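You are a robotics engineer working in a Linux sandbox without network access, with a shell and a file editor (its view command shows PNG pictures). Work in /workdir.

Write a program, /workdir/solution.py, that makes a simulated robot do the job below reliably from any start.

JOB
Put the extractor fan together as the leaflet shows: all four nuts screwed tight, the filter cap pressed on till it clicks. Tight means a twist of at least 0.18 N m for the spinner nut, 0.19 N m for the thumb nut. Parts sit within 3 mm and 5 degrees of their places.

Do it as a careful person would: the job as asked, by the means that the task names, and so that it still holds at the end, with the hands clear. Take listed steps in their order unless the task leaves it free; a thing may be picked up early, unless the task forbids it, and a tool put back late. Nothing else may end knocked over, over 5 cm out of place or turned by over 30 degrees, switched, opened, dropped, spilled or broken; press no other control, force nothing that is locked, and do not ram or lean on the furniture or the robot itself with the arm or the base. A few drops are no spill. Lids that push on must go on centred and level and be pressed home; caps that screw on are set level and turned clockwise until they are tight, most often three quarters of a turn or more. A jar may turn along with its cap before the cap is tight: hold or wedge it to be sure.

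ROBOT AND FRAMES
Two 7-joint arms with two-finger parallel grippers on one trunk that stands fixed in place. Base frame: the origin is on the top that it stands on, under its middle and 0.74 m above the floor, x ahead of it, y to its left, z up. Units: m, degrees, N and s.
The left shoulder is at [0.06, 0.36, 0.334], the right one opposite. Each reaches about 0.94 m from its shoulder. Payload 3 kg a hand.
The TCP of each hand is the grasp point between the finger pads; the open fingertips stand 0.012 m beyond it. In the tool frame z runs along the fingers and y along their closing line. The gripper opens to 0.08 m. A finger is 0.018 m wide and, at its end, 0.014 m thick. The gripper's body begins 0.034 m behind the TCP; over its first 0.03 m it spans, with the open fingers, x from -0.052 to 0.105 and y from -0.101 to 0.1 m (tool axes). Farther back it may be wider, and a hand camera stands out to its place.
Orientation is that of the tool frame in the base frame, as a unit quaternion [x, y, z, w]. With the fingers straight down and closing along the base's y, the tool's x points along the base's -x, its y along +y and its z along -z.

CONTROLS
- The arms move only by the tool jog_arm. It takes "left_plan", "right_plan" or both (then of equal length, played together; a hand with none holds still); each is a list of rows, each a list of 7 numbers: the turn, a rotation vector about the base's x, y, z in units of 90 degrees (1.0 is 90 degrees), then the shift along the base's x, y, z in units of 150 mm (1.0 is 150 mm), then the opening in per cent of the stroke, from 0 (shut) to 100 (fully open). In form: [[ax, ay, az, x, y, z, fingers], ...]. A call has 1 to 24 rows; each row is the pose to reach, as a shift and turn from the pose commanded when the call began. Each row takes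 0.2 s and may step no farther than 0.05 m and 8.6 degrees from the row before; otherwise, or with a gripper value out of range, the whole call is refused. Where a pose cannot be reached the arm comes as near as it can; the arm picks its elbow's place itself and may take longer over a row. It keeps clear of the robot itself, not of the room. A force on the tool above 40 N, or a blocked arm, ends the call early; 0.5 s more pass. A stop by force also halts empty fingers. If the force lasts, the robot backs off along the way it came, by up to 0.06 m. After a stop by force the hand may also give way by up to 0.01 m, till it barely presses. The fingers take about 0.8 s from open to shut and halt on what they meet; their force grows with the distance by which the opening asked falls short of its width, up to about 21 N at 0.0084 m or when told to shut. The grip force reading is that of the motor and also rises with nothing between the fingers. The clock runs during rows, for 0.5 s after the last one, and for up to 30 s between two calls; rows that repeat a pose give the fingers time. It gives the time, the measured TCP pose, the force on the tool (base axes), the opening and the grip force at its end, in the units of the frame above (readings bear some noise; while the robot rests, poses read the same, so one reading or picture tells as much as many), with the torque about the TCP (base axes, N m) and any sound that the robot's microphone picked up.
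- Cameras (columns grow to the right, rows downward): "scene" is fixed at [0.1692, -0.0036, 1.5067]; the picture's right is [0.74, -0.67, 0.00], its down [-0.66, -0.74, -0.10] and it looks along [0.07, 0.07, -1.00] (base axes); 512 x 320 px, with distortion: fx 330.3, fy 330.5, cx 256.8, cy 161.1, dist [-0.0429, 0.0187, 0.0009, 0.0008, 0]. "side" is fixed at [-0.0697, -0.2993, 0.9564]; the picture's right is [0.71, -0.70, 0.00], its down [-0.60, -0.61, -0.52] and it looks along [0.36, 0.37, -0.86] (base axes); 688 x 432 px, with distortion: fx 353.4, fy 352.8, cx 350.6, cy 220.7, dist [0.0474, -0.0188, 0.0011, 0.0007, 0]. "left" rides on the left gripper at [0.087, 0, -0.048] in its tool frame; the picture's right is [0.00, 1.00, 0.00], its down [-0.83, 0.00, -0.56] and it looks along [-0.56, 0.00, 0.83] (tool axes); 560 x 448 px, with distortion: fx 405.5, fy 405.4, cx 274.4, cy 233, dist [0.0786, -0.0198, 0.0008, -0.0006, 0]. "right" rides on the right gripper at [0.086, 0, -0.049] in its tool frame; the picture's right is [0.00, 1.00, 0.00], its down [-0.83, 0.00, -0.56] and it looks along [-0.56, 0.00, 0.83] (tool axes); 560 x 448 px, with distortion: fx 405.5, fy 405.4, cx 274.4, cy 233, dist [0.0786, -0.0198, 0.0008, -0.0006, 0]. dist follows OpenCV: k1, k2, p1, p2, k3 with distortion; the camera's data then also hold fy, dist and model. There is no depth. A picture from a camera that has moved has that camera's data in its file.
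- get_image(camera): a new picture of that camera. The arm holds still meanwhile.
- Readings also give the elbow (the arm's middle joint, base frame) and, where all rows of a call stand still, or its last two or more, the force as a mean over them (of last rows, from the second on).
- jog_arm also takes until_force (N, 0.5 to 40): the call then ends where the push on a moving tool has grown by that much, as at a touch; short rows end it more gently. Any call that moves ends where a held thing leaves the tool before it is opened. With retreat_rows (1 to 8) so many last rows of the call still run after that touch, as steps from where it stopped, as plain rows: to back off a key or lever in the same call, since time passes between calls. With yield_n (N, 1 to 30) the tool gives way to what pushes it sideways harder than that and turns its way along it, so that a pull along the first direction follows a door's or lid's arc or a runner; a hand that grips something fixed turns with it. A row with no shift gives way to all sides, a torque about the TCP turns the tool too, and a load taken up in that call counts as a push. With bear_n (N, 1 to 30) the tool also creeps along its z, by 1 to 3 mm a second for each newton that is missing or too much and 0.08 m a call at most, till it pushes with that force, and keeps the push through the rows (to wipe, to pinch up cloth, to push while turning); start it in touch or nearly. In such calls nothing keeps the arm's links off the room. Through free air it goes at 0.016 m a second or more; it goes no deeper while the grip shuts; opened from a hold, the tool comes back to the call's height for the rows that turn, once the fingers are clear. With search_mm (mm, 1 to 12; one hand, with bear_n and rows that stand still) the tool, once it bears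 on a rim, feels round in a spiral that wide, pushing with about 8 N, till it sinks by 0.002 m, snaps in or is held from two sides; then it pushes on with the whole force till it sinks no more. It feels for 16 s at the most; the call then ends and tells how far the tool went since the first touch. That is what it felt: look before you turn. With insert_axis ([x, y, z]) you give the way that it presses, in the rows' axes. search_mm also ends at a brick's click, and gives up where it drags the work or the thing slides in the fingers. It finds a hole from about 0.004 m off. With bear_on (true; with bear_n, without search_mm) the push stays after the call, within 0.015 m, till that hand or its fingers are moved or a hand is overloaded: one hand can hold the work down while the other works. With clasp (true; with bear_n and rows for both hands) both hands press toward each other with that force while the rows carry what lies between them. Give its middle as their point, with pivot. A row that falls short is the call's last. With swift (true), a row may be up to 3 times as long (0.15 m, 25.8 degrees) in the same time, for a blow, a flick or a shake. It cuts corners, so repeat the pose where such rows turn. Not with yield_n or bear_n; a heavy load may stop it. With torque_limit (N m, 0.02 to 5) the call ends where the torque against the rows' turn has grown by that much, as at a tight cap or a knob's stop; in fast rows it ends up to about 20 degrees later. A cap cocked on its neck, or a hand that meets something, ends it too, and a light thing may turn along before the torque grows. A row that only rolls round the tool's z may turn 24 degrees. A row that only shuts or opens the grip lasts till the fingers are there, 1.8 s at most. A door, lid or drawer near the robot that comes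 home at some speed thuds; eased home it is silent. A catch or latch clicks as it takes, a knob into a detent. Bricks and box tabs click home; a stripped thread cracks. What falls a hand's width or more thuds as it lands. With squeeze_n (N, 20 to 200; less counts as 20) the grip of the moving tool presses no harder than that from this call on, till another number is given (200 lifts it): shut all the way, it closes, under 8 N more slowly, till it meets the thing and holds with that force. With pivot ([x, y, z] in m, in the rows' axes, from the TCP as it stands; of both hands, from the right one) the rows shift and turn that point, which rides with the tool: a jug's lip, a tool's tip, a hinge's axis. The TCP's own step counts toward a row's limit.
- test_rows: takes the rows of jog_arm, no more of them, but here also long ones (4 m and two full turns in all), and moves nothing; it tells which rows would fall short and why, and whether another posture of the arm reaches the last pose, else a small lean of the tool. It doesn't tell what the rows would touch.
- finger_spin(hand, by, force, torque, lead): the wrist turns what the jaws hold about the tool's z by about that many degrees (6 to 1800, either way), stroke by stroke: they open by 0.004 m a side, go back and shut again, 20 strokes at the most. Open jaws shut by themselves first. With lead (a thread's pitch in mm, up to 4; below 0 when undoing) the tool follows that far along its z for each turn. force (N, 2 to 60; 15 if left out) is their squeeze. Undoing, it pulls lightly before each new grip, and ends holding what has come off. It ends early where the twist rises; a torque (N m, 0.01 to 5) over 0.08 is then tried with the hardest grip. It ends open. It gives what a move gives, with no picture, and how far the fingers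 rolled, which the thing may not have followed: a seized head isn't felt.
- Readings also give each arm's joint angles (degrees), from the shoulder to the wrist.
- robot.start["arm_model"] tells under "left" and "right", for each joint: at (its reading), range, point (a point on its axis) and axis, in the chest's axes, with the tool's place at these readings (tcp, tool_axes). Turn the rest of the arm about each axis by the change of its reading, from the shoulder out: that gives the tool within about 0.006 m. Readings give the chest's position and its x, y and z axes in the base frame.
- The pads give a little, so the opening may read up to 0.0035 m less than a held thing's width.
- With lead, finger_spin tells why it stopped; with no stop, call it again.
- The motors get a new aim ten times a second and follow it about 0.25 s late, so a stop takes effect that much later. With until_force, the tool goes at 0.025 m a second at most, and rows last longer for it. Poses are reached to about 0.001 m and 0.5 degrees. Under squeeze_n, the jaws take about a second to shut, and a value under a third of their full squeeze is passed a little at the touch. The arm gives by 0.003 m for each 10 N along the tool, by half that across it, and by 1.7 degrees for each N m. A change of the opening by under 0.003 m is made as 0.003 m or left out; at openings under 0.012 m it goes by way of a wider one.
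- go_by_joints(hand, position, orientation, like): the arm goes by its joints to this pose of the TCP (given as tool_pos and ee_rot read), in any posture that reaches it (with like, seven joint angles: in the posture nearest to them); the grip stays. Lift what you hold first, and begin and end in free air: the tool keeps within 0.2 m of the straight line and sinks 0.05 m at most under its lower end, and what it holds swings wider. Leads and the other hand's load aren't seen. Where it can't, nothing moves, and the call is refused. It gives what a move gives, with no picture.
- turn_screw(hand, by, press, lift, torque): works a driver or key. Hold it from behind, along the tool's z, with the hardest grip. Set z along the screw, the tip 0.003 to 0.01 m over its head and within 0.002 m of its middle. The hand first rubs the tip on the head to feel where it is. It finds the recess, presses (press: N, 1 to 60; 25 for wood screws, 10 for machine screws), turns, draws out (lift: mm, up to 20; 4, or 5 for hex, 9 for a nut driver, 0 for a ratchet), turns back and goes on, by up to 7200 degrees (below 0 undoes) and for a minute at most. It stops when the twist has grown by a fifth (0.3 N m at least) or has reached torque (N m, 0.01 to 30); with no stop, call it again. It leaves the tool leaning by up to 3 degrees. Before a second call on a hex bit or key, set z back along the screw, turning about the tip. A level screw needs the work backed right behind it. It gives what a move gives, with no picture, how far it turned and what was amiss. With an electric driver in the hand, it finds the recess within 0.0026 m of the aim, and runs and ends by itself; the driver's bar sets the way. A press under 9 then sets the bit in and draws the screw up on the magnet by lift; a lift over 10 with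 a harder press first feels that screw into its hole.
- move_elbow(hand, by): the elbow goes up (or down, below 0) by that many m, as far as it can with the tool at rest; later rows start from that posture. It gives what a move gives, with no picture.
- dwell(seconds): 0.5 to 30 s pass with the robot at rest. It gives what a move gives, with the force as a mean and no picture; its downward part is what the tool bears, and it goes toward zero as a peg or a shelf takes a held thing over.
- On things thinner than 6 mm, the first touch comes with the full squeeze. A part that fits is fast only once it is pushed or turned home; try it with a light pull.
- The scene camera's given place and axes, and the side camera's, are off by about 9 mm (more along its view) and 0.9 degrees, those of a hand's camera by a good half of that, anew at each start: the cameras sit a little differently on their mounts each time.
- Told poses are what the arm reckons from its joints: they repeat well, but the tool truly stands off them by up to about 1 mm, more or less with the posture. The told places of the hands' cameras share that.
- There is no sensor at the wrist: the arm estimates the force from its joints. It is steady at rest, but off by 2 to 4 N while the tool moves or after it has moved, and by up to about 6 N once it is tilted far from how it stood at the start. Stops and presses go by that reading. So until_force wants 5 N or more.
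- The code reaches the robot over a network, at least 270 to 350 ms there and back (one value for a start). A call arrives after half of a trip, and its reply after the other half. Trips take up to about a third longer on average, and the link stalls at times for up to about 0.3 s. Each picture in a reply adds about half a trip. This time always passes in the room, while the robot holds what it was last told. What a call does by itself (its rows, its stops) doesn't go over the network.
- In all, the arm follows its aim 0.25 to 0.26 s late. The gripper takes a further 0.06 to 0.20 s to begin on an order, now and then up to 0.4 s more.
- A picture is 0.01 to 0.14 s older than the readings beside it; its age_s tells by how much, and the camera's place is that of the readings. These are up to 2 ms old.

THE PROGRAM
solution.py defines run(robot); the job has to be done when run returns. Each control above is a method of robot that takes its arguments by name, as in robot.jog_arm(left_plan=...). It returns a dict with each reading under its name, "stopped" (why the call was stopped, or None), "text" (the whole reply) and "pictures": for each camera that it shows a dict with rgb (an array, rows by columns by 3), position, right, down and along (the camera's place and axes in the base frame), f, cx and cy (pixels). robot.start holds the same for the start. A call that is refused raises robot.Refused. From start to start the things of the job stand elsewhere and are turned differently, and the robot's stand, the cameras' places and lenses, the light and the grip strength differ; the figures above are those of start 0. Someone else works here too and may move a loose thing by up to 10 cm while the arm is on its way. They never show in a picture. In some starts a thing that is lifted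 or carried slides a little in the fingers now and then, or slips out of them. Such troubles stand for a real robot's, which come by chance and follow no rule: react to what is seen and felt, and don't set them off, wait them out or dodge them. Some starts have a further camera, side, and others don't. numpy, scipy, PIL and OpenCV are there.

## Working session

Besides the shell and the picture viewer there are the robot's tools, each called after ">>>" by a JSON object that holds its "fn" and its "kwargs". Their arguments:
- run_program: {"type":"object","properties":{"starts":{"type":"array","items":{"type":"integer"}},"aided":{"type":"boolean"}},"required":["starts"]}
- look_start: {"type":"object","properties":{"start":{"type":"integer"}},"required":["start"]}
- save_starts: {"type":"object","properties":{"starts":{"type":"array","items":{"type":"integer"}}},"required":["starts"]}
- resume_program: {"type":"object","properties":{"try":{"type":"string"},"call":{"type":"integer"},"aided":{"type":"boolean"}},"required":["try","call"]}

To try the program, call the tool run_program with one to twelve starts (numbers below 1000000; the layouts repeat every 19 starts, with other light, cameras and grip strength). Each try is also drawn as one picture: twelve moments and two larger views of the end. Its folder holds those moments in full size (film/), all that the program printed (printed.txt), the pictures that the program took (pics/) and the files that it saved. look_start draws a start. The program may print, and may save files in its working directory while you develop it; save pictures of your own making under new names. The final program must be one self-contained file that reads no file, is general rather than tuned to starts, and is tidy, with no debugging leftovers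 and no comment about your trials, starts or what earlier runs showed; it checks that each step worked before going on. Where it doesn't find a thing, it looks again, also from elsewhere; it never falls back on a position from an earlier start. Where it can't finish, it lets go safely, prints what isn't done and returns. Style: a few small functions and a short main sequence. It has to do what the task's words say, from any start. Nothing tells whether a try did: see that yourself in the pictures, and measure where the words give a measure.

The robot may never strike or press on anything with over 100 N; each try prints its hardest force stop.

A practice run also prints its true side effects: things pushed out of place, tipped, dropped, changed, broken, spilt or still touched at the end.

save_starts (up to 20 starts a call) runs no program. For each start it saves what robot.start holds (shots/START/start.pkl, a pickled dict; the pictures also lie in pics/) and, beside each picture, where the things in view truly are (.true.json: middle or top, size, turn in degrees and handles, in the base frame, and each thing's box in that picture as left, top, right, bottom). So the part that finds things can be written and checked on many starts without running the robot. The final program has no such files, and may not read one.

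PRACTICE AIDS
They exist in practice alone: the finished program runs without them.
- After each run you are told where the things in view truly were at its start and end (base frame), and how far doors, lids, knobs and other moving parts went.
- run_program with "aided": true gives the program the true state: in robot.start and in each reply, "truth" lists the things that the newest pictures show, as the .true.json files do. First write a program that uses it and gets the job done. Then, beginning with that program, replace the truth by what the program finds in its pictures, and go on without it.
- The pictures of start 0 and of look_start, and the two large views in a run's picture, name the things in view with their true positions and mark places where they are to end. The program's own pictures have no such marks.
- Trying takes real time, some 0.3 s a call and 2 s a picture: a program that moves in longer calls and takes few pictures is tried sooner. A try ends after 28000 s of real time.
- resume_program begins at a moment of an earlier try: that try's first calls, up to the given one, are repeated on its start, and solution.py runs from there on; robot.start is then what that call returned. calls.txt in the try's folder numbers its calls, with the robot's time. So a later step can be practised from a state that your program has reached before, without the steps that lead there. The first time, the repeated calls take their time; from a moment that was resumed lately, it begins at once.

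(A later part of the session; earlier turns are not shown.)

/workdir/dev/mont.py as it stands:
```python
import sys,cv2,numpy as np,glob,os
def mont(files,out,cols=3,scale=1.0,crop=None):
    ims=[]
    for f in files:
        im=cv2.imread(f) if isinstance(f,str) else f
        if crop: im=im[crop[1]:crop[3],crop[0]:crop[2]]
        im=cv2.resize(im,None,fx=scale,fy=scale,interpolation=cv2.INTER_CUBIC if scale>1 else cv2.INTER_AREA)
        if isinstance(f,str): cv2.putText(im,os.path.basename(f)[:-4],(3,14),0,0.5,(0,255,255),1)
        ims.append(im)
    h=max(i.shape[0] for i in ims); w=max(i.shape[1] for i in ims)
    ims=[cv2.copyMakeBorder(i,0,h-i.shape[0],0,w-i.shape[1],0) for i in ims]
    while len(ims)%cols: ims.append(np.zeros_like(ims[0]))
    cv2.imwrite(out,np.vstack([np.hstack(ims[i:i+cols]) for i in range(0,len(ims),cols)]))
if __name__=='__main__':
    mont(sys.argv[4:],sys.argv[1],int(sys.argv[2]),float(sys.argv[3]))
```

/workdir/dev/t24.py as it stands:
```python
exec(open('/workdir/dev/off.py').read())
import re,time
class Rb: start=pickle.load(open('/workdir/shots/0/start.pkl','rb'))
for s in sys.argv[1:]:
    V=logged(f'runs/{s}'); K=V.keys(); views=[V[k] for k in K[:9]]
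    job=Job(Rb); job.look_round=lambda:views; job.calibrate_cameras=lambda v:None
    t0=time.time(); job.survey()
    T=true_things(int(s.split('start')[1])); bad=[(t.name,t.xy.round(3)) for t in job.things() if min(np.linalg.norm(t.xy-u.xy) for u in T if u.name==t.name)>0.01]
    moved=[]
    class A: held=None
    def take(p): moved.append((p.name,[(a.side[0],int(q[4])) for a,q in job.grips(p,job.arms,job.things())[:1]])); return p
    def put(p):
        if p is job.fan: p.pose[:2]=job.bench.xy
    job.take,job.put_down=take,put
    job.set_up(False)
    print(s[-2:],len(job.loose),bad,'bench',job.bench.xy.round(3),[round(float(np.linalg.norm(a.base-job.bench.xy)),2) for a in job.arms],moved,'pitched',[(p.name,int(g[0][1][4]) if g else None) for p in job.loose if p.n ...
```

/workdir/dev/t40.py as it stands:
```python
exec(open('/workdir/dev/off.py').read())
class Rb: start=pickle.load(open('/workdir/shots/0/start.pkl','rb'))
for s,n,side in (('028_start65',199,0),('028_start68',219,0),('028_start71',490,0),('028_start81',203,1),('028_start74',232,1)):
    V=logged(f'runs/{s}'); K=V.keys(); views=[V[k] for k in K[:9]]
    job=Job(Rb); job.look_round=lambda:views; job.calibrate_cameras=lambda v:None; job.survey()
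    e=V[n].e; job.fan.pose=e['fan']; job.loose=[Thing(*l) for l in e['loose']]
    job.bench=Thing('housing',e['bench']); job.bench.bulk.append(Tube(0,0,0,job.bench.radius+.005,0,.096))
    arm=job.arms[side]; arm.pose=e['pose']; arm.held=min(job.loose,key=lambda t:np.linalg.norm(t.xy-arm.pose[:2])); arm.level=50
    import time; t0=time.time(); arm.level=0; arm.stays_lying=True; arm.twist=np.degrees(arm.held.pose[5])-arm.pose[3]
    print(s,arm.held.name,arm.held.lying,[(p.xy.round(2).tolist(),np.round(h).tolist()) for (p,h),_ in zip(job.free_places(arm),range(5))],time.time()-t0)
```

```bash
cd /workdir && cat src/e_arm.py
```

```text
# ---------------------------------------------------------------- the arms

def attitude(pose):
    """The tool's rotation: fingers down, the camera toward the pose's heading and raised by its pitch."""
    return Rotation.from_euler("ZXY", [pose[3], 180, pose[4]], degrees=True)


def raised(pose, by):
    return pose + [0, 0, by, 0, 0]


def opening_for(thing):
    return min(thing.kind.width + 0.018, 0.08)


def hand_points(opening):
    """Points on the outside of the fingers, the gripper's body, the camera and the wrist, in the tool's frame."""
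    across = np.linspace(-.102, .102, 18)
    return np.array([(x, side * (opening / 2 + y), z) for side in (-1, 1) for x in (-.009, .009)
                     for y, z in ((.004, .012), (.014, .012), (.028, -.015))]
                    + [(x, y, -.034) for x in np.linspace(-.035, .035, 7) for y in across]
                    + [(x, y, -.06) for x in (-.052, .052) for y in across]
                    + [(x, y, -.034) for x in np.linspace(.047, .107, 6) for y in np.linspace(-.03, .03, 6)]
                    + [(*polar(.06, angle), z) for angle in np.arange(12) * np.pi / 6 for z in (-.12, -.2, -.3)])


class Arm:
    """One arm with its gripper and camera. A pose is x, y, z, heading and pitch."""

    def __init__(self, robot, side):
        self.robot, self.side = robot, side
        self.sign = 1 if side == "left" else -1
        self.base = np.array([0.06, 0.36 * self.sign])
        self.mid_roll = -47 * self.sign
        self.heard_click = False
        self.read(robot.start)
        self.camera = Camera(robot.start["pictures"][side], self.pose[:3], self.rotation)
        self.asked = self.opening
        self.held = None

    def read(self, reply):
        self.reply = reply
        self.heard_click |= "snap" in reply.get("text", "")
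        self.opening = reply[self.side + "_opening"]
        self.rotation = Rotation.from_quat(reply[self.side + "_ee_rot"])
        x, y, z = self.rotation.apply([1, 0, 0])
        self.pose = np.r_[reply[self.side + "_tool_pos"], np.degrees([np.arctan2(y, x), np.arcsin(z)])]

    def at(self, radius, azimuth, z, roll, pitch):
        """The pose at this distance and bearing from the arm's base. At roll 0 the camera looks outward."""
        return np.r_[self.base + polar(radius, np.radians(azimuth)), z, azimuth + 180 + roll, pitch]

    def bearings(self, pose):
        """The numbers with which `at` gives this pose."""
        x, y = pose[:2] - self.base
        azimuth = np.degrees(np.arctan2(y, x))
        roll = (pose[3] - azimuth - self.mid_roll + 30) % 360 - 210 + self.mid_roll
        return np.array([np.hypot(x, y), azimuth, pose[2], roll, pose[4]])

    def bearing_of(self, place):
        """The distance and the bearing of this place from the arm's base."""
        return self.bearings(np.r_[place, 0, 0, 0])[:2]

    def swung(self, pose, degrees):
        """The pose, swung round the arm's base to the right."""
        return self.at(*self.bearings(pose) - [0, degrees, 0, 0, 0])

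    def zone(self, near, far):
        """A table map of the places that lie so far from the arm's base."""
        return np.abs(distance_to(self.base) - (near + far) / 2) < (far - near) / 2

    def path(self, stops, step=0.04, turn=8):
        """Poses at most one step apart that sweep round the base from the present pose to each stop in turn."""
        poses, start = [], self.bearings(self.pose)
        for end in map(self.bearings, stops):
            out, azimuth, up, roll, pitch = end - start
            length = np.linalg.norm([out, np.radians(azimuth) * max(start[0], end[0]), up])
            count = int(max(length / step, np.hypot(azimuth + roll, pitch) / turn)) + 1
            poses += [self.at(*point) for point in np.linspace(start, end, count + 1)[1:]]
            start = end
        return poses

    def rows(self, poses):
        return [np.r_[(attitude(pose) * self.rotation.inv()).as_rotvec() / (np.pi / 2),
                      (pose[:3] - self.pose[:3]) / 0.15] for pose in poses]

    def plan_of(self, rows):
        return {self.side + "_plan": [[*map(float, row), min(float(self.asked) / 0.0008, 100)] for row in rows]}

    def jog(self, rows, **options):
        self.read(self.robot.jog_arm(**self.plan_of(rows), **options))
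        if self.held and (self.opening < self.held.kind.width / 2 or "left the tool" in self.reply["text"]):
            lost, self.held = self.held, None
            raise Mishap(f"the {lost.name} slipped out of the fingers")

    def reaches(self, stops):
        rows = self.rows(self.path(stops, step=0.15, turn=30))
        return "every row is in reach" in self.robot.test_rows(**self.plan_of(rows[-24:]))["text"]

    def go(self, *stops, step=0.04):
        """Moves through free air."""
        poses = self.path(stops, step)
        for chunk in (poses[first:first + 24] for first in range(0, len(poses), 24)):
            self.jog(self.rows(chunk))
            if self.reply["stopped"] or np.linalg.norm(self.pose[:3] - chunk[-1][:3]) > 0.008:
                raise Mishap(f"the {self.side} arm did not get through: {self.reply['stopped']}")

    def go_by_joints(self, pose):
        """Goes to the pose with the elbow over the line from the base to the hand."""
        _, azimuth, _, roll, _ = self.bearings(pose) * -self.sign
        joints = self.reply[self.side + "_joint angles"]
        self.read(self.robot.go_by_joints(hand=self.side, position=pose[:3].tolist(),
                                          orientation=attitude(pose).as_quat().tolist(),
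                                          like=[azimuth, 10, 0, joints[3], 0, joints[5], -roll]))

    def straighten(self):
        """Brings back an elbow that has drifted to one side, and unwinds the wrist if that is the cause."""
        if abs(self.reply[self.side + "_joint angles"][2]) > 25:
            *place, roll, pitch = self.bearings(self.pose)
            with suppress(self.robot.Refused):
                self.go_by_joints(self.at(*place, max(roll, self.mid_roll - 135), pitch))

    def lower(self, pose):
        """Goes slowly down toward the pose; tells whether something stopped the hand."""
        height = self.pose[2] - pose[2] - 0.002
        poses = self.path([raised(pose, height)] * 2 + [pose], step=max(height / 15, 0.002))
        self.jog(self.rows(poses[-24:]), until_force=8)
        return bool(self.reply["stopped"])

    def bear(self, force, **options):
        self.jog(np.zeros((2 if options else 10, 6)), bear_n=force, **options)

    def grip(self, opening):
        self.asked = opening
        self.jog(np.zeros((1, 6)))

    def close_on(self, thing):
        self.grip(0)
        play = 0.007 * (thing.tilt > 60)
        if not -0.005 - play < self.opening - thing.kind.width < 0.003 + play:
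            self.grip(opening_for(thing))
            raise Mishap(f"the fingers did not close on the {thing.name}")

    def spin(self):
        """Screws down the nut between the fingers for a while; tells whether the torque was reached.
        It is first turned back a little, since only a twist that rises is felt."""
        self.go(self.pose + [0, 0, 0, 40, 0])
        self.read(self.robot.finger_spin(hand=self.side, by=1700, lead=LEAD, torque=TORQUE))
        return "rose to the torque" in (self.reply["stopped"] or "")

    def let_go(self, thing):
        self.held = None
        self.grip(opening_for(thing))
        self.go(raised(self.pose, 0.07))
        self.straighten()

    def look(self):
        return View(self.camera, self.robot.get_image(camera=self.side)["pictures"][self.side], self.opening)

    def hold(self, thing):
        """Notes how the thing lies in the hand; the fingers have pushed it to the middle between them."""
        self.held, self.offset = thing, self.rotation.inv().apply(thing.pose[:3] - self.pose[:3]) * [1, 0, 1]
        self.twist = np.degrees(thing.pose[5]) - self.pose[3]
        self.level = thing.righting(*self.pose[3:])
        self.stays_lying = thing.lying and abs(self.level - self.pose[4]) < 5

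    def carried(self, pose):
        """The held thing, upright, with the hand in this pose."""
        foot = pose[:3] + attitude(pose).apply(self.offset)
        return Thing(self.held.name, [*foot, 0, 0, np.radians(pose[3] + self.twist)])

    def aim(self, thing, pose):
        """The pose, turned about like the given one, in which the held thing stands where this one does."""
        pose = pose.copy()
        if thing.keyed and thing.pose[2] > 0:
            pose[3] += (np.degrees(thing.pose[5]) - self.twist - pose[3] + 60) % 120 - 60
        pose[:3] = thing.pose[:3] - attitude(pose).apply(self.offset)
        return pose

    def outline(self, pose):
        """Points on the outside of the hand and of what it holds."""
        points = hand_points(max(self.asked, self.opening))
        if self.held:
            rings = polar(np.linspace(0, self.held.radius, 9)[:, None], np.arange(48) * np.pi / 24).reshape(-1, 2)
            points = np.vstack([points, self.offset + attitude([0, 0, 0, 0, self.level]).inv().apply(lift(rings, 0))])
        return pose[:3] + attitude(pose).apply(points)
```

```bash
cd /workdir && sed -n 1,560p src/f_job.py
```

```text
# ---------------------------------------------------------------- the job

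# Where each arm looks at the table from, as (distance, bearing, height, roll, pitch); it waits at the last.
LOOKOUTS = {"left": [(.48, 15, .42, 0, 25), (.50, -22, .42, 0, 25), (.38, -35, .45, 0, 34), (.38, 20, .45, 65, 15),
                     (.34, 22, .48, 0, 34)],
            "right": [(.42, 55, .45, 0, 34), (.52, 42, .42, 0, 25), (.48, 15, .42, 0, 25), (.36, -5, .48, 0, 34)]}


class Job:
    """What is known of the table, and the moves that are made on it."""

    def __init__(self, robot):
        self.robot = robot
        self.arms = [Arm(robot, side) for side in LOOKOUTS]
        self.wanted = [name for name, kind in KINDS.items() for _ in range(kind.count) if name != "housing"]
        self.loose, self.fan, self.room, self.bare, self.bench = [], None, None, None, None

    def things(self, but=None):
        """All parts that stand on the table."""
        away = [but] + [arm.held for arm in self.arms]
        return [thing for thing in [self.fan, *self.loose] if thing not in away]

    def next_seat(self):
        return self.fan.seat_for(self.wanted[0], self.wanted.count(self.wanted[0]))

    # ---- looking

    def look_round(self, aside=0):
        """Pictures of the whole table from both hands, from their lookouts or from beside them."""
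        views = []
        for arm in self.arms:
            arm.asked, own = 0.08, []
            for lookout in LOOKOUTS[arm.side]:
                arm.go(arm.at(*np.add(lookout, aside)))
                own.append(arm.look())
            arm.camera.wood = np.median([np.percentile(view.tint[:320], 35) for view in own])
            views += own
        return views

    def calibrate_cameras(self, views):
        """Turns each hand round over some small parts to learn how its camera sits."""
        marks = identify(views, [name for name in self.wanted if "nut" in name or name in ("impeller", "sleeve")])
        in_sight = sum(np.exp(-((distance_to(mark.xy) - 0.06) / 0.04) ** 2) for mark in marks)
        shared = np.all([arm.zone(0.34, 0.60) for arm in self.arms], axis=0) & (TABLE[..., 0] < 0.43)
        spot = TABLE.reshape(-1, 2)[np.argmax(in_sight * shared + shared)]
        for arm in self.arms:
            radius, azimuth = arm.bearing_of(spot)
            own = [view for view in views if view.camera is arm.camera]
            arm.go(arm.at(radius, azimuth, 0.25, arm.mid_roll - 135, 0))
            for roll in range(-135, 136, 54):
                arm.go(arm.at(radius, azimuth, 0.135, arm.mid_roll + roll, 0))
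                arm.straighten()
                own.append(arm.look())
            self.park(arm)
            calibrate(arm.camera, own, marks)

    def find_parts(self, views):
        """Finds the fan and the parts that are still to go on it; tells whether all are there."""
        for housing in identify(views, ["housing"]):
            self.fan = self.fan or housing
            self.fan.pose[:2] = housing.xy
        if self.fan:
            stand(self.fan, views)
            self.loose = identify(views, self.wanted, [self.fan])
        if self.bare is not None:
            self.loose = with_fallen(self.loose, self.wanted, lumps(views, self.bare), self.fan)
        return len(self.loose) == len(self.wanted)

    def survey(self):
        """Finds the parts and all that is in the way; looks again from elsewhere if a part is missing."""
        views = self.look_round()
        if not self.room:
            self.calibrate_cameras(views)
        complete = self.find_parts(views)
        if not complete:
            views += self.look_round(aside=(0.03, -8, -0.04, 0, 0))
            complete = self.find_parts(views)
        need(self.fan, "the housing is not in sight")
        self.room = Room(views, self.things())
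        if complete and self.bare is None:
            self.bare = self.room.fixed == 0

    def inspect(self, arm):
        """How far above its seat the hand's camera shows the next part on its pin; None if it is not there."""
        view, seat, whole = arm.look(), self.next_seat(), deepcopy(self.fan)
        whole.take_in(seat)
        locate(whole, view, [], seat.at_studs)
        self.fan.pose = whole.pose
        return rise_of(self.next_seat(), self.fan, view)

    # ---- moving

    def park(self, arm):
        waiting = arm.at(*LOOKOUTS[arm.side][-1])
        if np.linalg.norm(arm.pose[:3] - waiting[:3]) > 0.02:
            radius, azimuth, z, roll, pitch = arm.bearings(arm.pose)
            above = arm.at(np.clip(radius, 0.34, 0.65), azimuth, max(z, 0.30), roll, min(pitch, 25))
            by_the_wall = self.room and above[1] > self.room.wall - 0.2
            try:
                arm.go(above, arm.swung(above, 20 if by_the_wall else 0), waiting)
            except Mishap:
                arm.go_by_joints(waiting)
            arm.straighten()

    def make_way(self, arm):
        for other in self.arms:
            if other is not arm:
                self.park(other)

    def routes(self, arm, goal, step):
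        """Ways to the goal, the best first: the shortest or, with a load, those that lead over bare wood."""
        ways = [[arm.swung(arm.pose, swing), arm.swung(goal, swing)] for swing in (0, 20, 40)]
        toll = np.ones(TABLE.shape[:2])
        if arm.held:
            _, azimuth, *rest = (arm.bearings(arm.pose) + arm.bearings(goal)) / 2
            turns = [arm.at(radius, azimuth + swing, *rest)
                     for radius, swing in product((.36, .44, .52, .60), (-30, -15, 0, 15, 30))]
            ways += [[turn] for turn in turns if turn[0] > 0.2]
            toll += 6 * (self.room.space(self.things()) < arm.held.radius + 0.008)
        routes = [np.array(arm.path([*way, goal], step, turn=4)) for way in ways]
        return sorted(routes, key=lambda route: toll[cells_of(route[1:])] @ np.hypot(*np.diff(route[:, :2].T)))

    def travel(self, arm, goal):
        """Moves the hand to the goal, clear of the wall and over all that is in the way, but no higher than that."""
        self.make_way(arm)
        heights, step = self.room.heights(self.things(), 0.008), 0.012 if arm.held else 0.02
        for route in self.routes(arm, goal, step):
            route[1:-1, 2] = min(arm.pose[2], goal[2])
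            points = np.array([arm.outline(pose) for pose in route])
            if points[..., 1].max() < self.room.wall - 0.005:
                least = route[:, 2] + np.maximum(0.025 - headroom(points, heights).min(1), 0)
                least[1:-1] = ndimage.maximum_filter1d(least[1:-1], 5)
                ahead = step * np.arange(len(route))
                route[:, 2] = (least - np.abs(ahead[:, None] - ahead)).max(1)
                return arm.go(route[0], *route[::2], route[-1], goal, step=2.1 * step)
        raise Mishap("the wall is in the way")

    def grips(self, thing, arms, among, pitches=(0, 15, 25, 35, 45), headings=ALL_ROUND):
        """The arms and poses, the best first, in which a hand stands at the thing's grip and clear of all else."""
        maps = [self.room.heights(among, margin, thing) for margin in (0.006, 0.016, 0.03)]
        if thing.tipped:
            pitches, headings = (PITCH_RANGE[0], *pitches), thing.lean + CROSSWISE
        hand, options = hand_points(opening_for(thing)), []
        for arm, pitch, heading in product(arms, pitches, headings):
            pose = thing.grip_pose(heading, pitch)
            roll, points = arm.bearings(pose)[3], pose[:3] + attitude(pose).apply(hand)
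            wrist = arm.bearings(pose - [*attitude(pose).apply([0, 0, 0.207]), 0, 0])[0]
            near = [np.mean(headroom(points, heights) < 0.0015) for heights in maps]
            if (near[0] == 0 and points[:, 1].max() < self.room.wall - 0.015 and 0.315 - pitch / 1500 < wrist < 0.79
                    and abs(roll - arm.mid_roll) < 130):
                level = thing.righting(heading, pitch)
                strain = (abs(level) / 15 + 3 * (level != 0) - 8 * (level != pitch) + abs(roll - arm.mid_roll) / 300
                          + 8 * max(abs(wrist - 0.53) - 0.17, 0) + 0.2 * (arm.pose[2] > 0.4))
                awkward = [abs(roll) > 55 and pitch > 0, np.linalg.norm(pose[:2] - arm.base * [1, -1]) < 0.25]
                options.append((10 * sum(near) + strain + 10 * sum(awkward), arm, pose))
        return [option[1:] for option in sorted(options, key=lambda option: option[0])]

    def plan(self, thing, arms, **choices):
        """The best of the thing's grips that the arm reaches from where it is; None if there is none."""
        options = self.grips(thing, arms, self.things(), **choices)
        for arm, pose in options[:4] + options[4::3]:
            self.make_way(arm)
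            if arm.reaches([raised(pose, 0.1), pose]):
                return arm, pose
        return None

    def out_of_the_way(self, part, others=(), **choices):
        """Whether the part, where it stands, leaves room for the fan and can be taken from beside it."""
        gap = np.linalg.norm(part.xy - self.bench.xy) - self.bench.radius
        return gap > max(part.radius + 0.015, 0.06) and self.grips(part, self.arms, [self.bench, *others], **choices)

    # ---- handling loose parts

    def approach(self, thing):
        """Brings an open hand just over the thing and measures its place; follows it if it has been moved."""
        for _ in range(4):
            arm, pose = need(self.plan(thing, self.arms), f"no hand gets at the {thing.name}")
            arm.asked, axis = opening_for(thing), thing.axis
            self.travel(arm, raised(pose, 0.10))
            for lower in (0.04, 0.02):
                need(locate(thing, arm.look(), self.things(but=thing)) > 0.13, f"the {thing.name} is not where it was")
                planned, pose = pose, thing.grip_pose(*pose[3:])
                if np.linalg.norm(pose - planned) > 0.008 or abs(thing.axis @ axis) < 0.99:
                    break
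                arm.go(raised(pose, lower))
            else:
                return arm, pose
        raise Mishap(f"the {thing.name} does not keep its place")

    def take(self, thing):
        """Grips the thing and lifts it a little; gives the arm that holds it."""
        arm, pose = self.approach(thing)
        arm.lower(pose)
        need(arm.pose[2] < pose[2] + 0.003, f"the fingers met something above the {thing.name}")
        arm.close_on(thing)
        arm.hold(thing)
        arm.go(raised(pose, 0.025), step=0.01)
        return arm

    def put_down(self, arm):
        """Stands the held thing on the first of its places that the hand gets at; the last is where it came from."""
        name = arm.held.name
        first = [(Thing(name, self.bench.xy), ALL_ROUND)] if arm.held is self.fan else []
        for there, headings in chain(first, self.free_places(arm), [(Thing(name, arm.held.xy), ALL_ROUND)]):
            if way := self.plan(there, [arm], pitches=[arm.level], headings=headings):
                pose = arm.aim(there, way[1])
                pose[2] = max(pose[2], 0.019 if arm.level else 0.016)
                self.travel(arm, raised(pose, 0.025))
                arm.lower(raised(pose, -0.002))
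                if arm.pose[2] < pose[2] + 0.02:
                    arm.held.pose = arm.carried(arm.pose).pose * [1, 1, 0, 0, 0, 1]
                    return arm.let_go(arm.held)
        raise Mishap(f"there is no room to put the {name} down")

    def free_places(self, arm):
        """The held part at places where a hand can take it again, the best first, with the headings to put it there."""
        space = self.room.space([self.bench, *self.things()]) - arm.held.radius
        good = (space > 0.015) & arm.zone(0.34 - arm.level / 300, 0.72 - arm.level / 300)
        good &= np.any([one.zone(0.34, 0.72) & ~other.zone(0, 0.26) for one, other in permutations(self.arms)], axis=0)
        cost = distance_to(arm.pose[:2]) - 5 * np.minimum(space, 0.07) - 4 * np.minimum(self.room.space([]), 0.13)
        cost += arm.held.lying * ((TABLE[..., 0] < 0.26) | (distance_to(arm.base * [1, -1]) < 0.42))
        for spot in TABLE[good][np.argsort(cost[good])][::200][:30]:
            place = Thing(arm.held.name, spot)
            if self.out_of_the_way(place, self.things(), pitches=[0]):
                yield place, self.headings_to_lay(arm, spot) if arm.stays_lying else ALL_ROUND

    def headings_to_lay(self, arm, spot):
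        """The headings with which a part that stays lying is left there so that a hand can then stand it up."""
        parts = {heading: Thing(arm.held.name, [*spot, *arm.held.pose[2:5], np.radians(heading + arm.twist)])
                 for heading in arm.bearing_of(spot)[1] + CROSSWISE}
        return [heading for heading, part in parts.items() for _, pose in self.grips(part, self.arms, self.things())[:1]
                if part.righting(*pose[3:]) != pose[4]]

    def set_up(self, _again):
        """Clears a place that both hands reach all round, and stands the housing there."""
        good = np.all([arm.zone(0.43, 0.66) for arm in self.arms], axis=0)
        good &= (self.room.space([]) > 0.13) & (self.room.heights([], 0.2) < 0.115)
        need(good.any(), "there is no room to work in")
        near = [distance_to(part.xy) < self.fan.radius + max(part.radius + 0.02, 0.065) for part in self.loose]
        cost = np.sum(near, axis=0) - ndimage.distance_transform_edt(good) / 100
        self.bench = Thing("housing", TABLE[good][np.argmin(cost[good])])
        self.bench.bulk.append(Tube(0, 0, 0, self.bench.radius + 0.005, 0, KINDS["cap"].pin))
        for part in self.loose:
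            if not self.out_of_the_way(part):
                self.put_down(self.take(part))
        if np.linalg.norm(self.fan.xy - self.bench.xy) > 0.01:
            self.put_down(self.take(self.fan))
        need(np.linalg.norm(self.fan.xy - self.bench.xy) < 0.02, "the housing did not get to its place")

    # ---- putting parts on the fan

    def fetch(self, name):
        """Takes a loose part of that name in an upright hand, and gives that arm."""
        parts = sorted(self.loose, key=lambda part: np.linalg.norm(part.xy - self.fan.xy))
        part = next((part for part in parts if part.name == name and self.plan(part, self.arms)), None)
        for _ in range(5):
            arm = self.take(need(part, f"no {name} is in sight and in reach"))
            if arm.level == 0 and not part.tipped:
                return arm
            self.put_down(arm)
        raise Mishap(f"no upright hand gets at the {name}")

    def over_seat(self, arm):
        """Brings the hand over the next seat and measures the fan from there; gives the hand's pose."""
        for _ in range(4):
            seat = self.next_seat()
            keyed = seat.keyed and arm.held
            headings = np.degrees(seat.pose[5]) - arm.twist + [0, 120, 240] if keyed else ALL_ROUND
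            _, pose = need(self.plan(seat, [arm], pitches=[0], headings=headings), "the hand does not get at the fan")
            self.travel(arm, raised(pose, seat.slide + 0.035))
            blockers = [arm.carried(arm.pose)] if arm.held else []
            need(locate(self.fan, arm.look(), blockers, seat.at_studs) > 0.2, "the fan is not where it was")
            if np.linalg.norm(self.next_seat().xy - pose[:2]) < 0.008:
                return pose
        raise Mishap("the fan does not keep its place")

    def slip_on(self, arm):
        """Lowers the held part over its pin till it rests, feeling for the pin if it stands on the tip."""
        pose, seat = self.over_seat(arm), self.next_seat()
        pose, rise = arm.aim(seat, pose), THREAD * ("nut" in seat.name)
        arm.go(raised(pose, seat.slide + 0.008))
        allowed = 0.0025
        for _ in range(3):
            need(arm.lower(raised(pose, rise - 0.006)), f"the {seat.name} found nothing to rest on")
            if arm.pose[2] < pose[2] + rise + allowed:
                self.loose.remove(arm.held)
                return arm.let_go(seat)
            arm.bear(7, search_mm=4)
            pose[:2], allowed = arm.pose[:2], min((seat.slide - rise) * 0.6, 0.008)
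        raise Mishap(f"the {seat.name} does not go on")

    def screw(self, arm):
        """Turns the nut down till the torque is reached, setting the hand on it afresh for each spell of turning."""
        for _ in range(5):
            seat = self.next_seat()
            pose = arm.at(*arm.bearing_of(seat.xy), seat.pose[2] + 0.019, arm.mid_roll, 0)
            arm.asked = opening_for(seat)
            arm.go(raised(pose, 0.04), raised(pose, 0.04), raised(pose, 0.018))
            arm.lower(pose)
            arm.close_on(seat)
            tight = arm.spin()
            arm.let_go(seat)
            rise = self.inspect(arm)
            if tight or rise is None:
                return rise
        raise Mishap(f"the {seat.name} does not get tight")

    def press(self, arm):
        """Presses on the middle of the cap with the shut fingers."""
        seat = self.next_seat()
        pose = np.r_[seat.xy, seat.pose[2] + 0.022, arm.pose[3], 0]
        arm.grip(0)
        arm.go(raised(pose, 0.025))
        arm.lower(pose)
        arm.bear(28)
        arm.jog(arm.rows([raised(arm.pose, 0.025)]))
        arm.let_go(seat)
        need(any(one.heard_click for one in self.arms), "the cap does not click")
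        return self.inspect(arm)

    def fit(self, again):
        """Puts the next part in its place on the fan and makes it fast. An earlier attempt may have got part way."""
        name, rise = self.wanted[0], None
        if again:
            arm = min(self.arms, key=lambda one: abs(np.linalg.norm(one.base - self.next_seat().xy) - 0.5))
            self.over_seat(arm)
            rise = self.inspect(arm)
        if rise is None:
            arm = self.fetch(name)
            self.slip_on(arm)
            rise = self.inspect(arm)
        if rise is not None and "nut" in name:
            rise = self.screw(arm)
        if rise is not None and name == "cap":
            rise = self.press(arm)
        need(rise is not None and rise < 0.0035, f"the {name} is not seen in its place")
        self.fan.take_in(self.next_seat())
        self.wanted.pop(0)

    def free_hands(self):
        """Puts down whatever a hand holds, and parks the arms."""
        for arm in self.arms:
            if arm.held:
                try:
                    arm.go(raised(arm.pose, 0.05))
                    self.put_down(arm)
                except Mishap:
                    arm.go_by_joints(arm.at(0.42, -25 * arm.sign, 0.22, arm.mid_roll, 0))
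                    raise
        for arm in self.arms:
            self.park(arm)


def attempt(job, step):
    """Does the step; after a mishap it frees the hands, looks at the table afresh and tries again."""
    for count in range(8):
        try:
            if count or not job.room:
                job.free_hands()
                job.survey()
            return step(count > 0)
        except (Mishap, job.robot.Refused) as trouble:
            print("Mishap:", trouble)
    raise Mishap("too many mishaps in one step")


def run(robot):
    job = Job(robot)
    try:
        attempt(job, job.set_up)
        while job.wanted:
            attempt(job, job.fit)
        print("The fan is put together.")
    except Mishap:
        print("Giving up. Not done:", ", ".join(job.wanted))
    with suppress(Mishap, robot.Refused):
        job.free_hands()
```

```bash
cd /workdir && cat t40.py; echo ------; cat t24.py; echo ------; cat dev/off.py; echo -----; cat dev/log.py; ls -d runs/* 2>/dev/null | tail -5; ls
```

```text
------
------
import sys,json,glob,os,pickle
sys.path.insert(0,'/workdir/dev')
for f in sorted(glob.glob('/workdir/src/*.py')): exec(compile(open(f).read(),f,'exec'))
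from mont import mont
from lay import things as _th
np.set_printoptions(precision=4,suppress=True,linewidth=170)
NAME={'fan housing':'housing','impeller':'impeller','rubber sleeve':'sleeve','fan grille':'grille','grease filter':'filter','spinner nut':'spinner nut','thumb nut':'thumb nut','filter cap':'cap'}
def true_things(start):
    os.chdir('/workdir'); out=[]
    for t in _th(start%19):
        if t['name'] in NAME:
            n=NAME[t['name']]; c=np.array(t['centre'][:2]); a=np.radians(t['yaw']+90)
            if n=='grille': c=c-polar(0.0095,a)
            out.append(Thing(n,[*c,0,0,0,a]))
    return out
class Cam:
    def __init__(s):
        A=Rotation.from_matrix(np.array([[0,1,0],[-.829,0,-.559],[-.559,0,.829]]).T); s.tool=A.inv(); s.tcp=A.inv().apply([-0.087,0,0.048]); s.error=np.zeros(6); s.wood=-0.55
def load(f,cam,opening=0.08):
    j=json.load(open(f[:-4]+'.json')); j['rgb']=cv2.imread(f)[...,::-1].copy(); j['position']=np.array(j['position']); v=View(cam,j,opening); v.name=f; return v
def views_of(d,cams=None):
    cams=cams or {'left':Cam(),'right':Cam()}
    return [load(f,cams[f[:-4].split('_')[-1]]) for f in sorted(glob.glob(d+'/pics/*.png')) if '/000_' not in f and f[:-4].split('_')[-1] in cams],cams
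def draw(v,things,s=1,blockers=(),crop=None):
    im=cv2.resize(np.ascontiguousarray(v.shot['rgb'][...,::-1]),None,fx=s,fy=s,interpolation=cv2.INTER_CUBIC)
    for t in things:
        l,n,o,w=v.match(t,1.5,blockers)
        if len(l):
            for u,k,oo in zip(v.project(t.to_base(l)),w,o): cv2.circle(im,tuple(int(q) for q in np.round(((u+.5)*s-.5)*16)),10 if s<3 else 20,(0,255,0) if k>.3 and abs(oo)<1 else (0,0,255),-1,cv2.LINE_AA,4)
    if crop:
        t=things[0]; u=v.project(t.to_base([0,0,t.edged[0][5]*.7]))*s; h=crop*s//2
        im=cv2.getRectSubPix(im,(2*h,2*h),(float(round(u[0]))+.5,float(round(u[1]))+.5))
    return im
class logged:
    "views of a logged run by call number, loaded on demand"
    def __init__(s,d):
        F=[f for f in sorted(glob.glob(d+'/pics/*.png'),key=lambda f:int(os.path.basename(f).split('_')[0])) if '/000_' not in f]
        E=pickle.load(open(d+'/views.pkl','rb')); s.E={e['n']:(e,f) for e,f in zip(E,F[-len(E):])}; s.cams={}
        for e in E:
            c=Cam(); c.error,c.wood,c.tcp,c.tool=e['error'],e['wood'],e['tcp'],Rotation.from_quat(e['tool']); s.cams[e['side']]=c
    def keys(s): return list(s.E)
    def __getitem__(s,n):
        e,f=s.E[n]; v=load(f,s.cams[e['side']],e['opening']); v.e=e; return v
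def true_fan(v):
    "the fan as the truth has it, with the parts that are seated; and the parts that are on it but not seated"
    T=v.e['truth']; h=[t for t in T if t['name']=='fan housing'][0]; a=np.radians(h['yaw']+90)
    fan=Thing('housing',[*h['centre'][:2],0,0,0,a]); on=[]
    for t in T:
        n=NAME.get(t['name'])
        if n and n!='housing':
            for k in range(KINDS[n].count):
                s=fan.seat_for(n,k); dz=t['foot_top_z'][0]-s.pose[2]
                if np.linalg.norm(s.xy-t['centre'][:2])<(0.012 if n=='grille' else 0.005) and -0.002<dz<0.008: on.append((n,k,dz))
    return fan,on
def fan_of(v,skip=None):
    fan,on=true_fan(v)
    for n,k,dz in on:
        if (n,k)!=skip and dz<0.002: fan.take_in(fan.seat_for(n,k))
    return fan
def held_of(v): return [Thing(*v.e['held'])] if v.e['held'] else []
-----


# ======== development logging
import json as _json, time as _time, traceback as _tb, pickle as _pk
np.set_printoptions(precision=4, suppress=True, linewidth=200)
_N={'fan housing':'housing','impeller':'impeller','rubber sleeve':'sleeve','fan grille':'grille','grease filter':'filter','spinner nut':'spinner nut','thumb nut':'thumb nut','filter cap':'cap'}
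_S={'t':0,'truth':[],'n':0,'job':None}
_LOG=open('log.txt','w')
def _log(*a): print(f"{_S['n']:4d} {_S['t']:6.1f}",*a,file=_LOG,flush=True)
def _true(thing):
    c=[t for t in _S['truth'] if _N.get(t['name'])==thing.name]
    if not c: return ' (no truth)'
    t=min(c,key=lambda t:np.linalg.norm(np.array(t['centre'])-thing.pose[:3])); p=np.array(t['centre'],float); a=np.radians(t['yaw']+90)
    if thing.name=='grille': p[:2]-=polar(0.0095,a)
    return f" err {((thing.xy-p[:2])*1000).round(1)} dz {(p[2]-t['size'][2]/2-thing.pose[2])*1000:.1f} tilt {t['tilt']}"+(f" yaw {(np.degrees(thing.pose[5]-a)+60)%120-60:.1f}" if thing.keyed else '')
class _Spy:
    def __init__(s,r): s.r=r; s.start=r.start; s.Refused=r.Refused
    def __getattr__(s,k):
        def f(**kw):
            _S['n']+=1
            rep=getattr(s.r,k)(**kw); _S['t']=rep.get('t',_S['t'])
            if k=='get_image': _S['truth']=rep.get('truth',[])
            elif k=='test_rows':
                if 'every row is in reach' not in rep['text']: _log('   test:',rep['text'][:200].replace('\n',' '))
            else:
                side=kw.get('hand') or ('left' if 'left_plan' in kw else 'right')
                ex=[l.split('; the commanded')[0][:120] for l in rep['text'].split('\n') if not l.startswith(('left','right','chest','t:','stops so','hardest','head pan'))]
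                o={a:b for a,b in kw.items() if 'plan' not in a and a not in ('hand','position','orientation','like')}
                _log('  ' if ex or o else '  .',side[0],k[:4],o or '',np.array(rep[side+'_tool_pos']),'w',rep[side+'_opening'],'F',rep[side+'_ft_force'],'q',np.round(rep[side+'_joint angles']).astype(int),ex or '')
            return rep
        return f
def _wrap(cls,name,after):
    old=getattr(cls,name)
    def new(self,*a,**k):
        r=old(self,*a,**k); after(self,r,*a,**k); return r
    setattr(cls,name,new)
_views=[]
def _look(s,v):
    v.n=_S['n']; _S['v']=v; j=_S['job']
    _views.append(dict(n=v.n,side=s.side,opening=s.opening,pose=s.pose,error=s.camera.error,wood=s.camera.wood,tcp=s.camera.tcp,tool=s.camera.tool.as_quat(),truth=_S['truth'],held=s.held and (s.held.name,s.carried(s.pose).pose),fan=j.fan and j.fan.pose.copy(),wanted=list(j.wanted),bench=j.bench and j.bench.xy,loose=[(t.name,t.pose.copy()) for t in j.loose]))
    _pk.dump(_views,open('views.pkl','wb'))
    if s.held: _log('HELD',s.held.name,_true(s.carried(s.pose)))
_wrap(Arm,'look',_look)
_wrap(Job,'__init__',lambda s,r,robot:_S.update(job=s))
_locate=locate
def locate(t,view,bl,turning=True):
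    r=_locate(t,view,bl,turning); _log('LOC',t.name,t.pose if t.tipped else t.pose[[0,1,5]],f'sup {support(t,[view],bl):.2f} n {len(view.match(t,1.5,bl)[0])}',_true(t)); return r
_wrap(Job,'plan',lambda s,r,t,*a,**k:_log('PLAN',t.name,r and (r[0].side,r[0].bearings(r[1]).round(3))))
_wrap(Job,'survey',lambda s,r:_log('SURVEY',[(t.name,t.xy.round(3).tolist()) for t in s.things()],'wall',s.room.wall,[a.camera.error for a in s.arms]))
_wrap(Job,'set_up',lambda s,r,again:_log('SETUP',s.bench.xy))
_wrap(Job,'fit',lambda s,r,again:_log('DONE',len(s.wanted),'left'))
_wrap(Job,'inspect',lambda s,r,arm:_log('INSPECT',s.wanted[0],r and round(r*1000,1),round(support(Thing(s.wanted[0],s.next_seat().pose+[0,0,r or 0,0,0,0]),[_S['v']],[s.fan]),2),_true(s.next_seat())))
_wrap(Mishap,'__init__',lambda s,r,*a:_log('MISHAP',*a))
_run=run
def run(robot):
    t0=_time.time()
    try: _run(_Spy(robot))
    except Exception:
        _log(_tb.format_exc()); print(_tb.format_exc()[-100:])
    _log('END real',round(_time.time()-t0),'cpu',round(_time.process_time()))
runs/029_start72
runs/029_start74
runs/029_start78
runs/029_start79
runs/029_start81
dev
log.txt
pics
runs
shots
solution.py
src
src_v19
src_v21
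src_v22
src_v25
start0
tmpcat: t40.py: No such file or directory
cat: t24.py: No such file or directory
```

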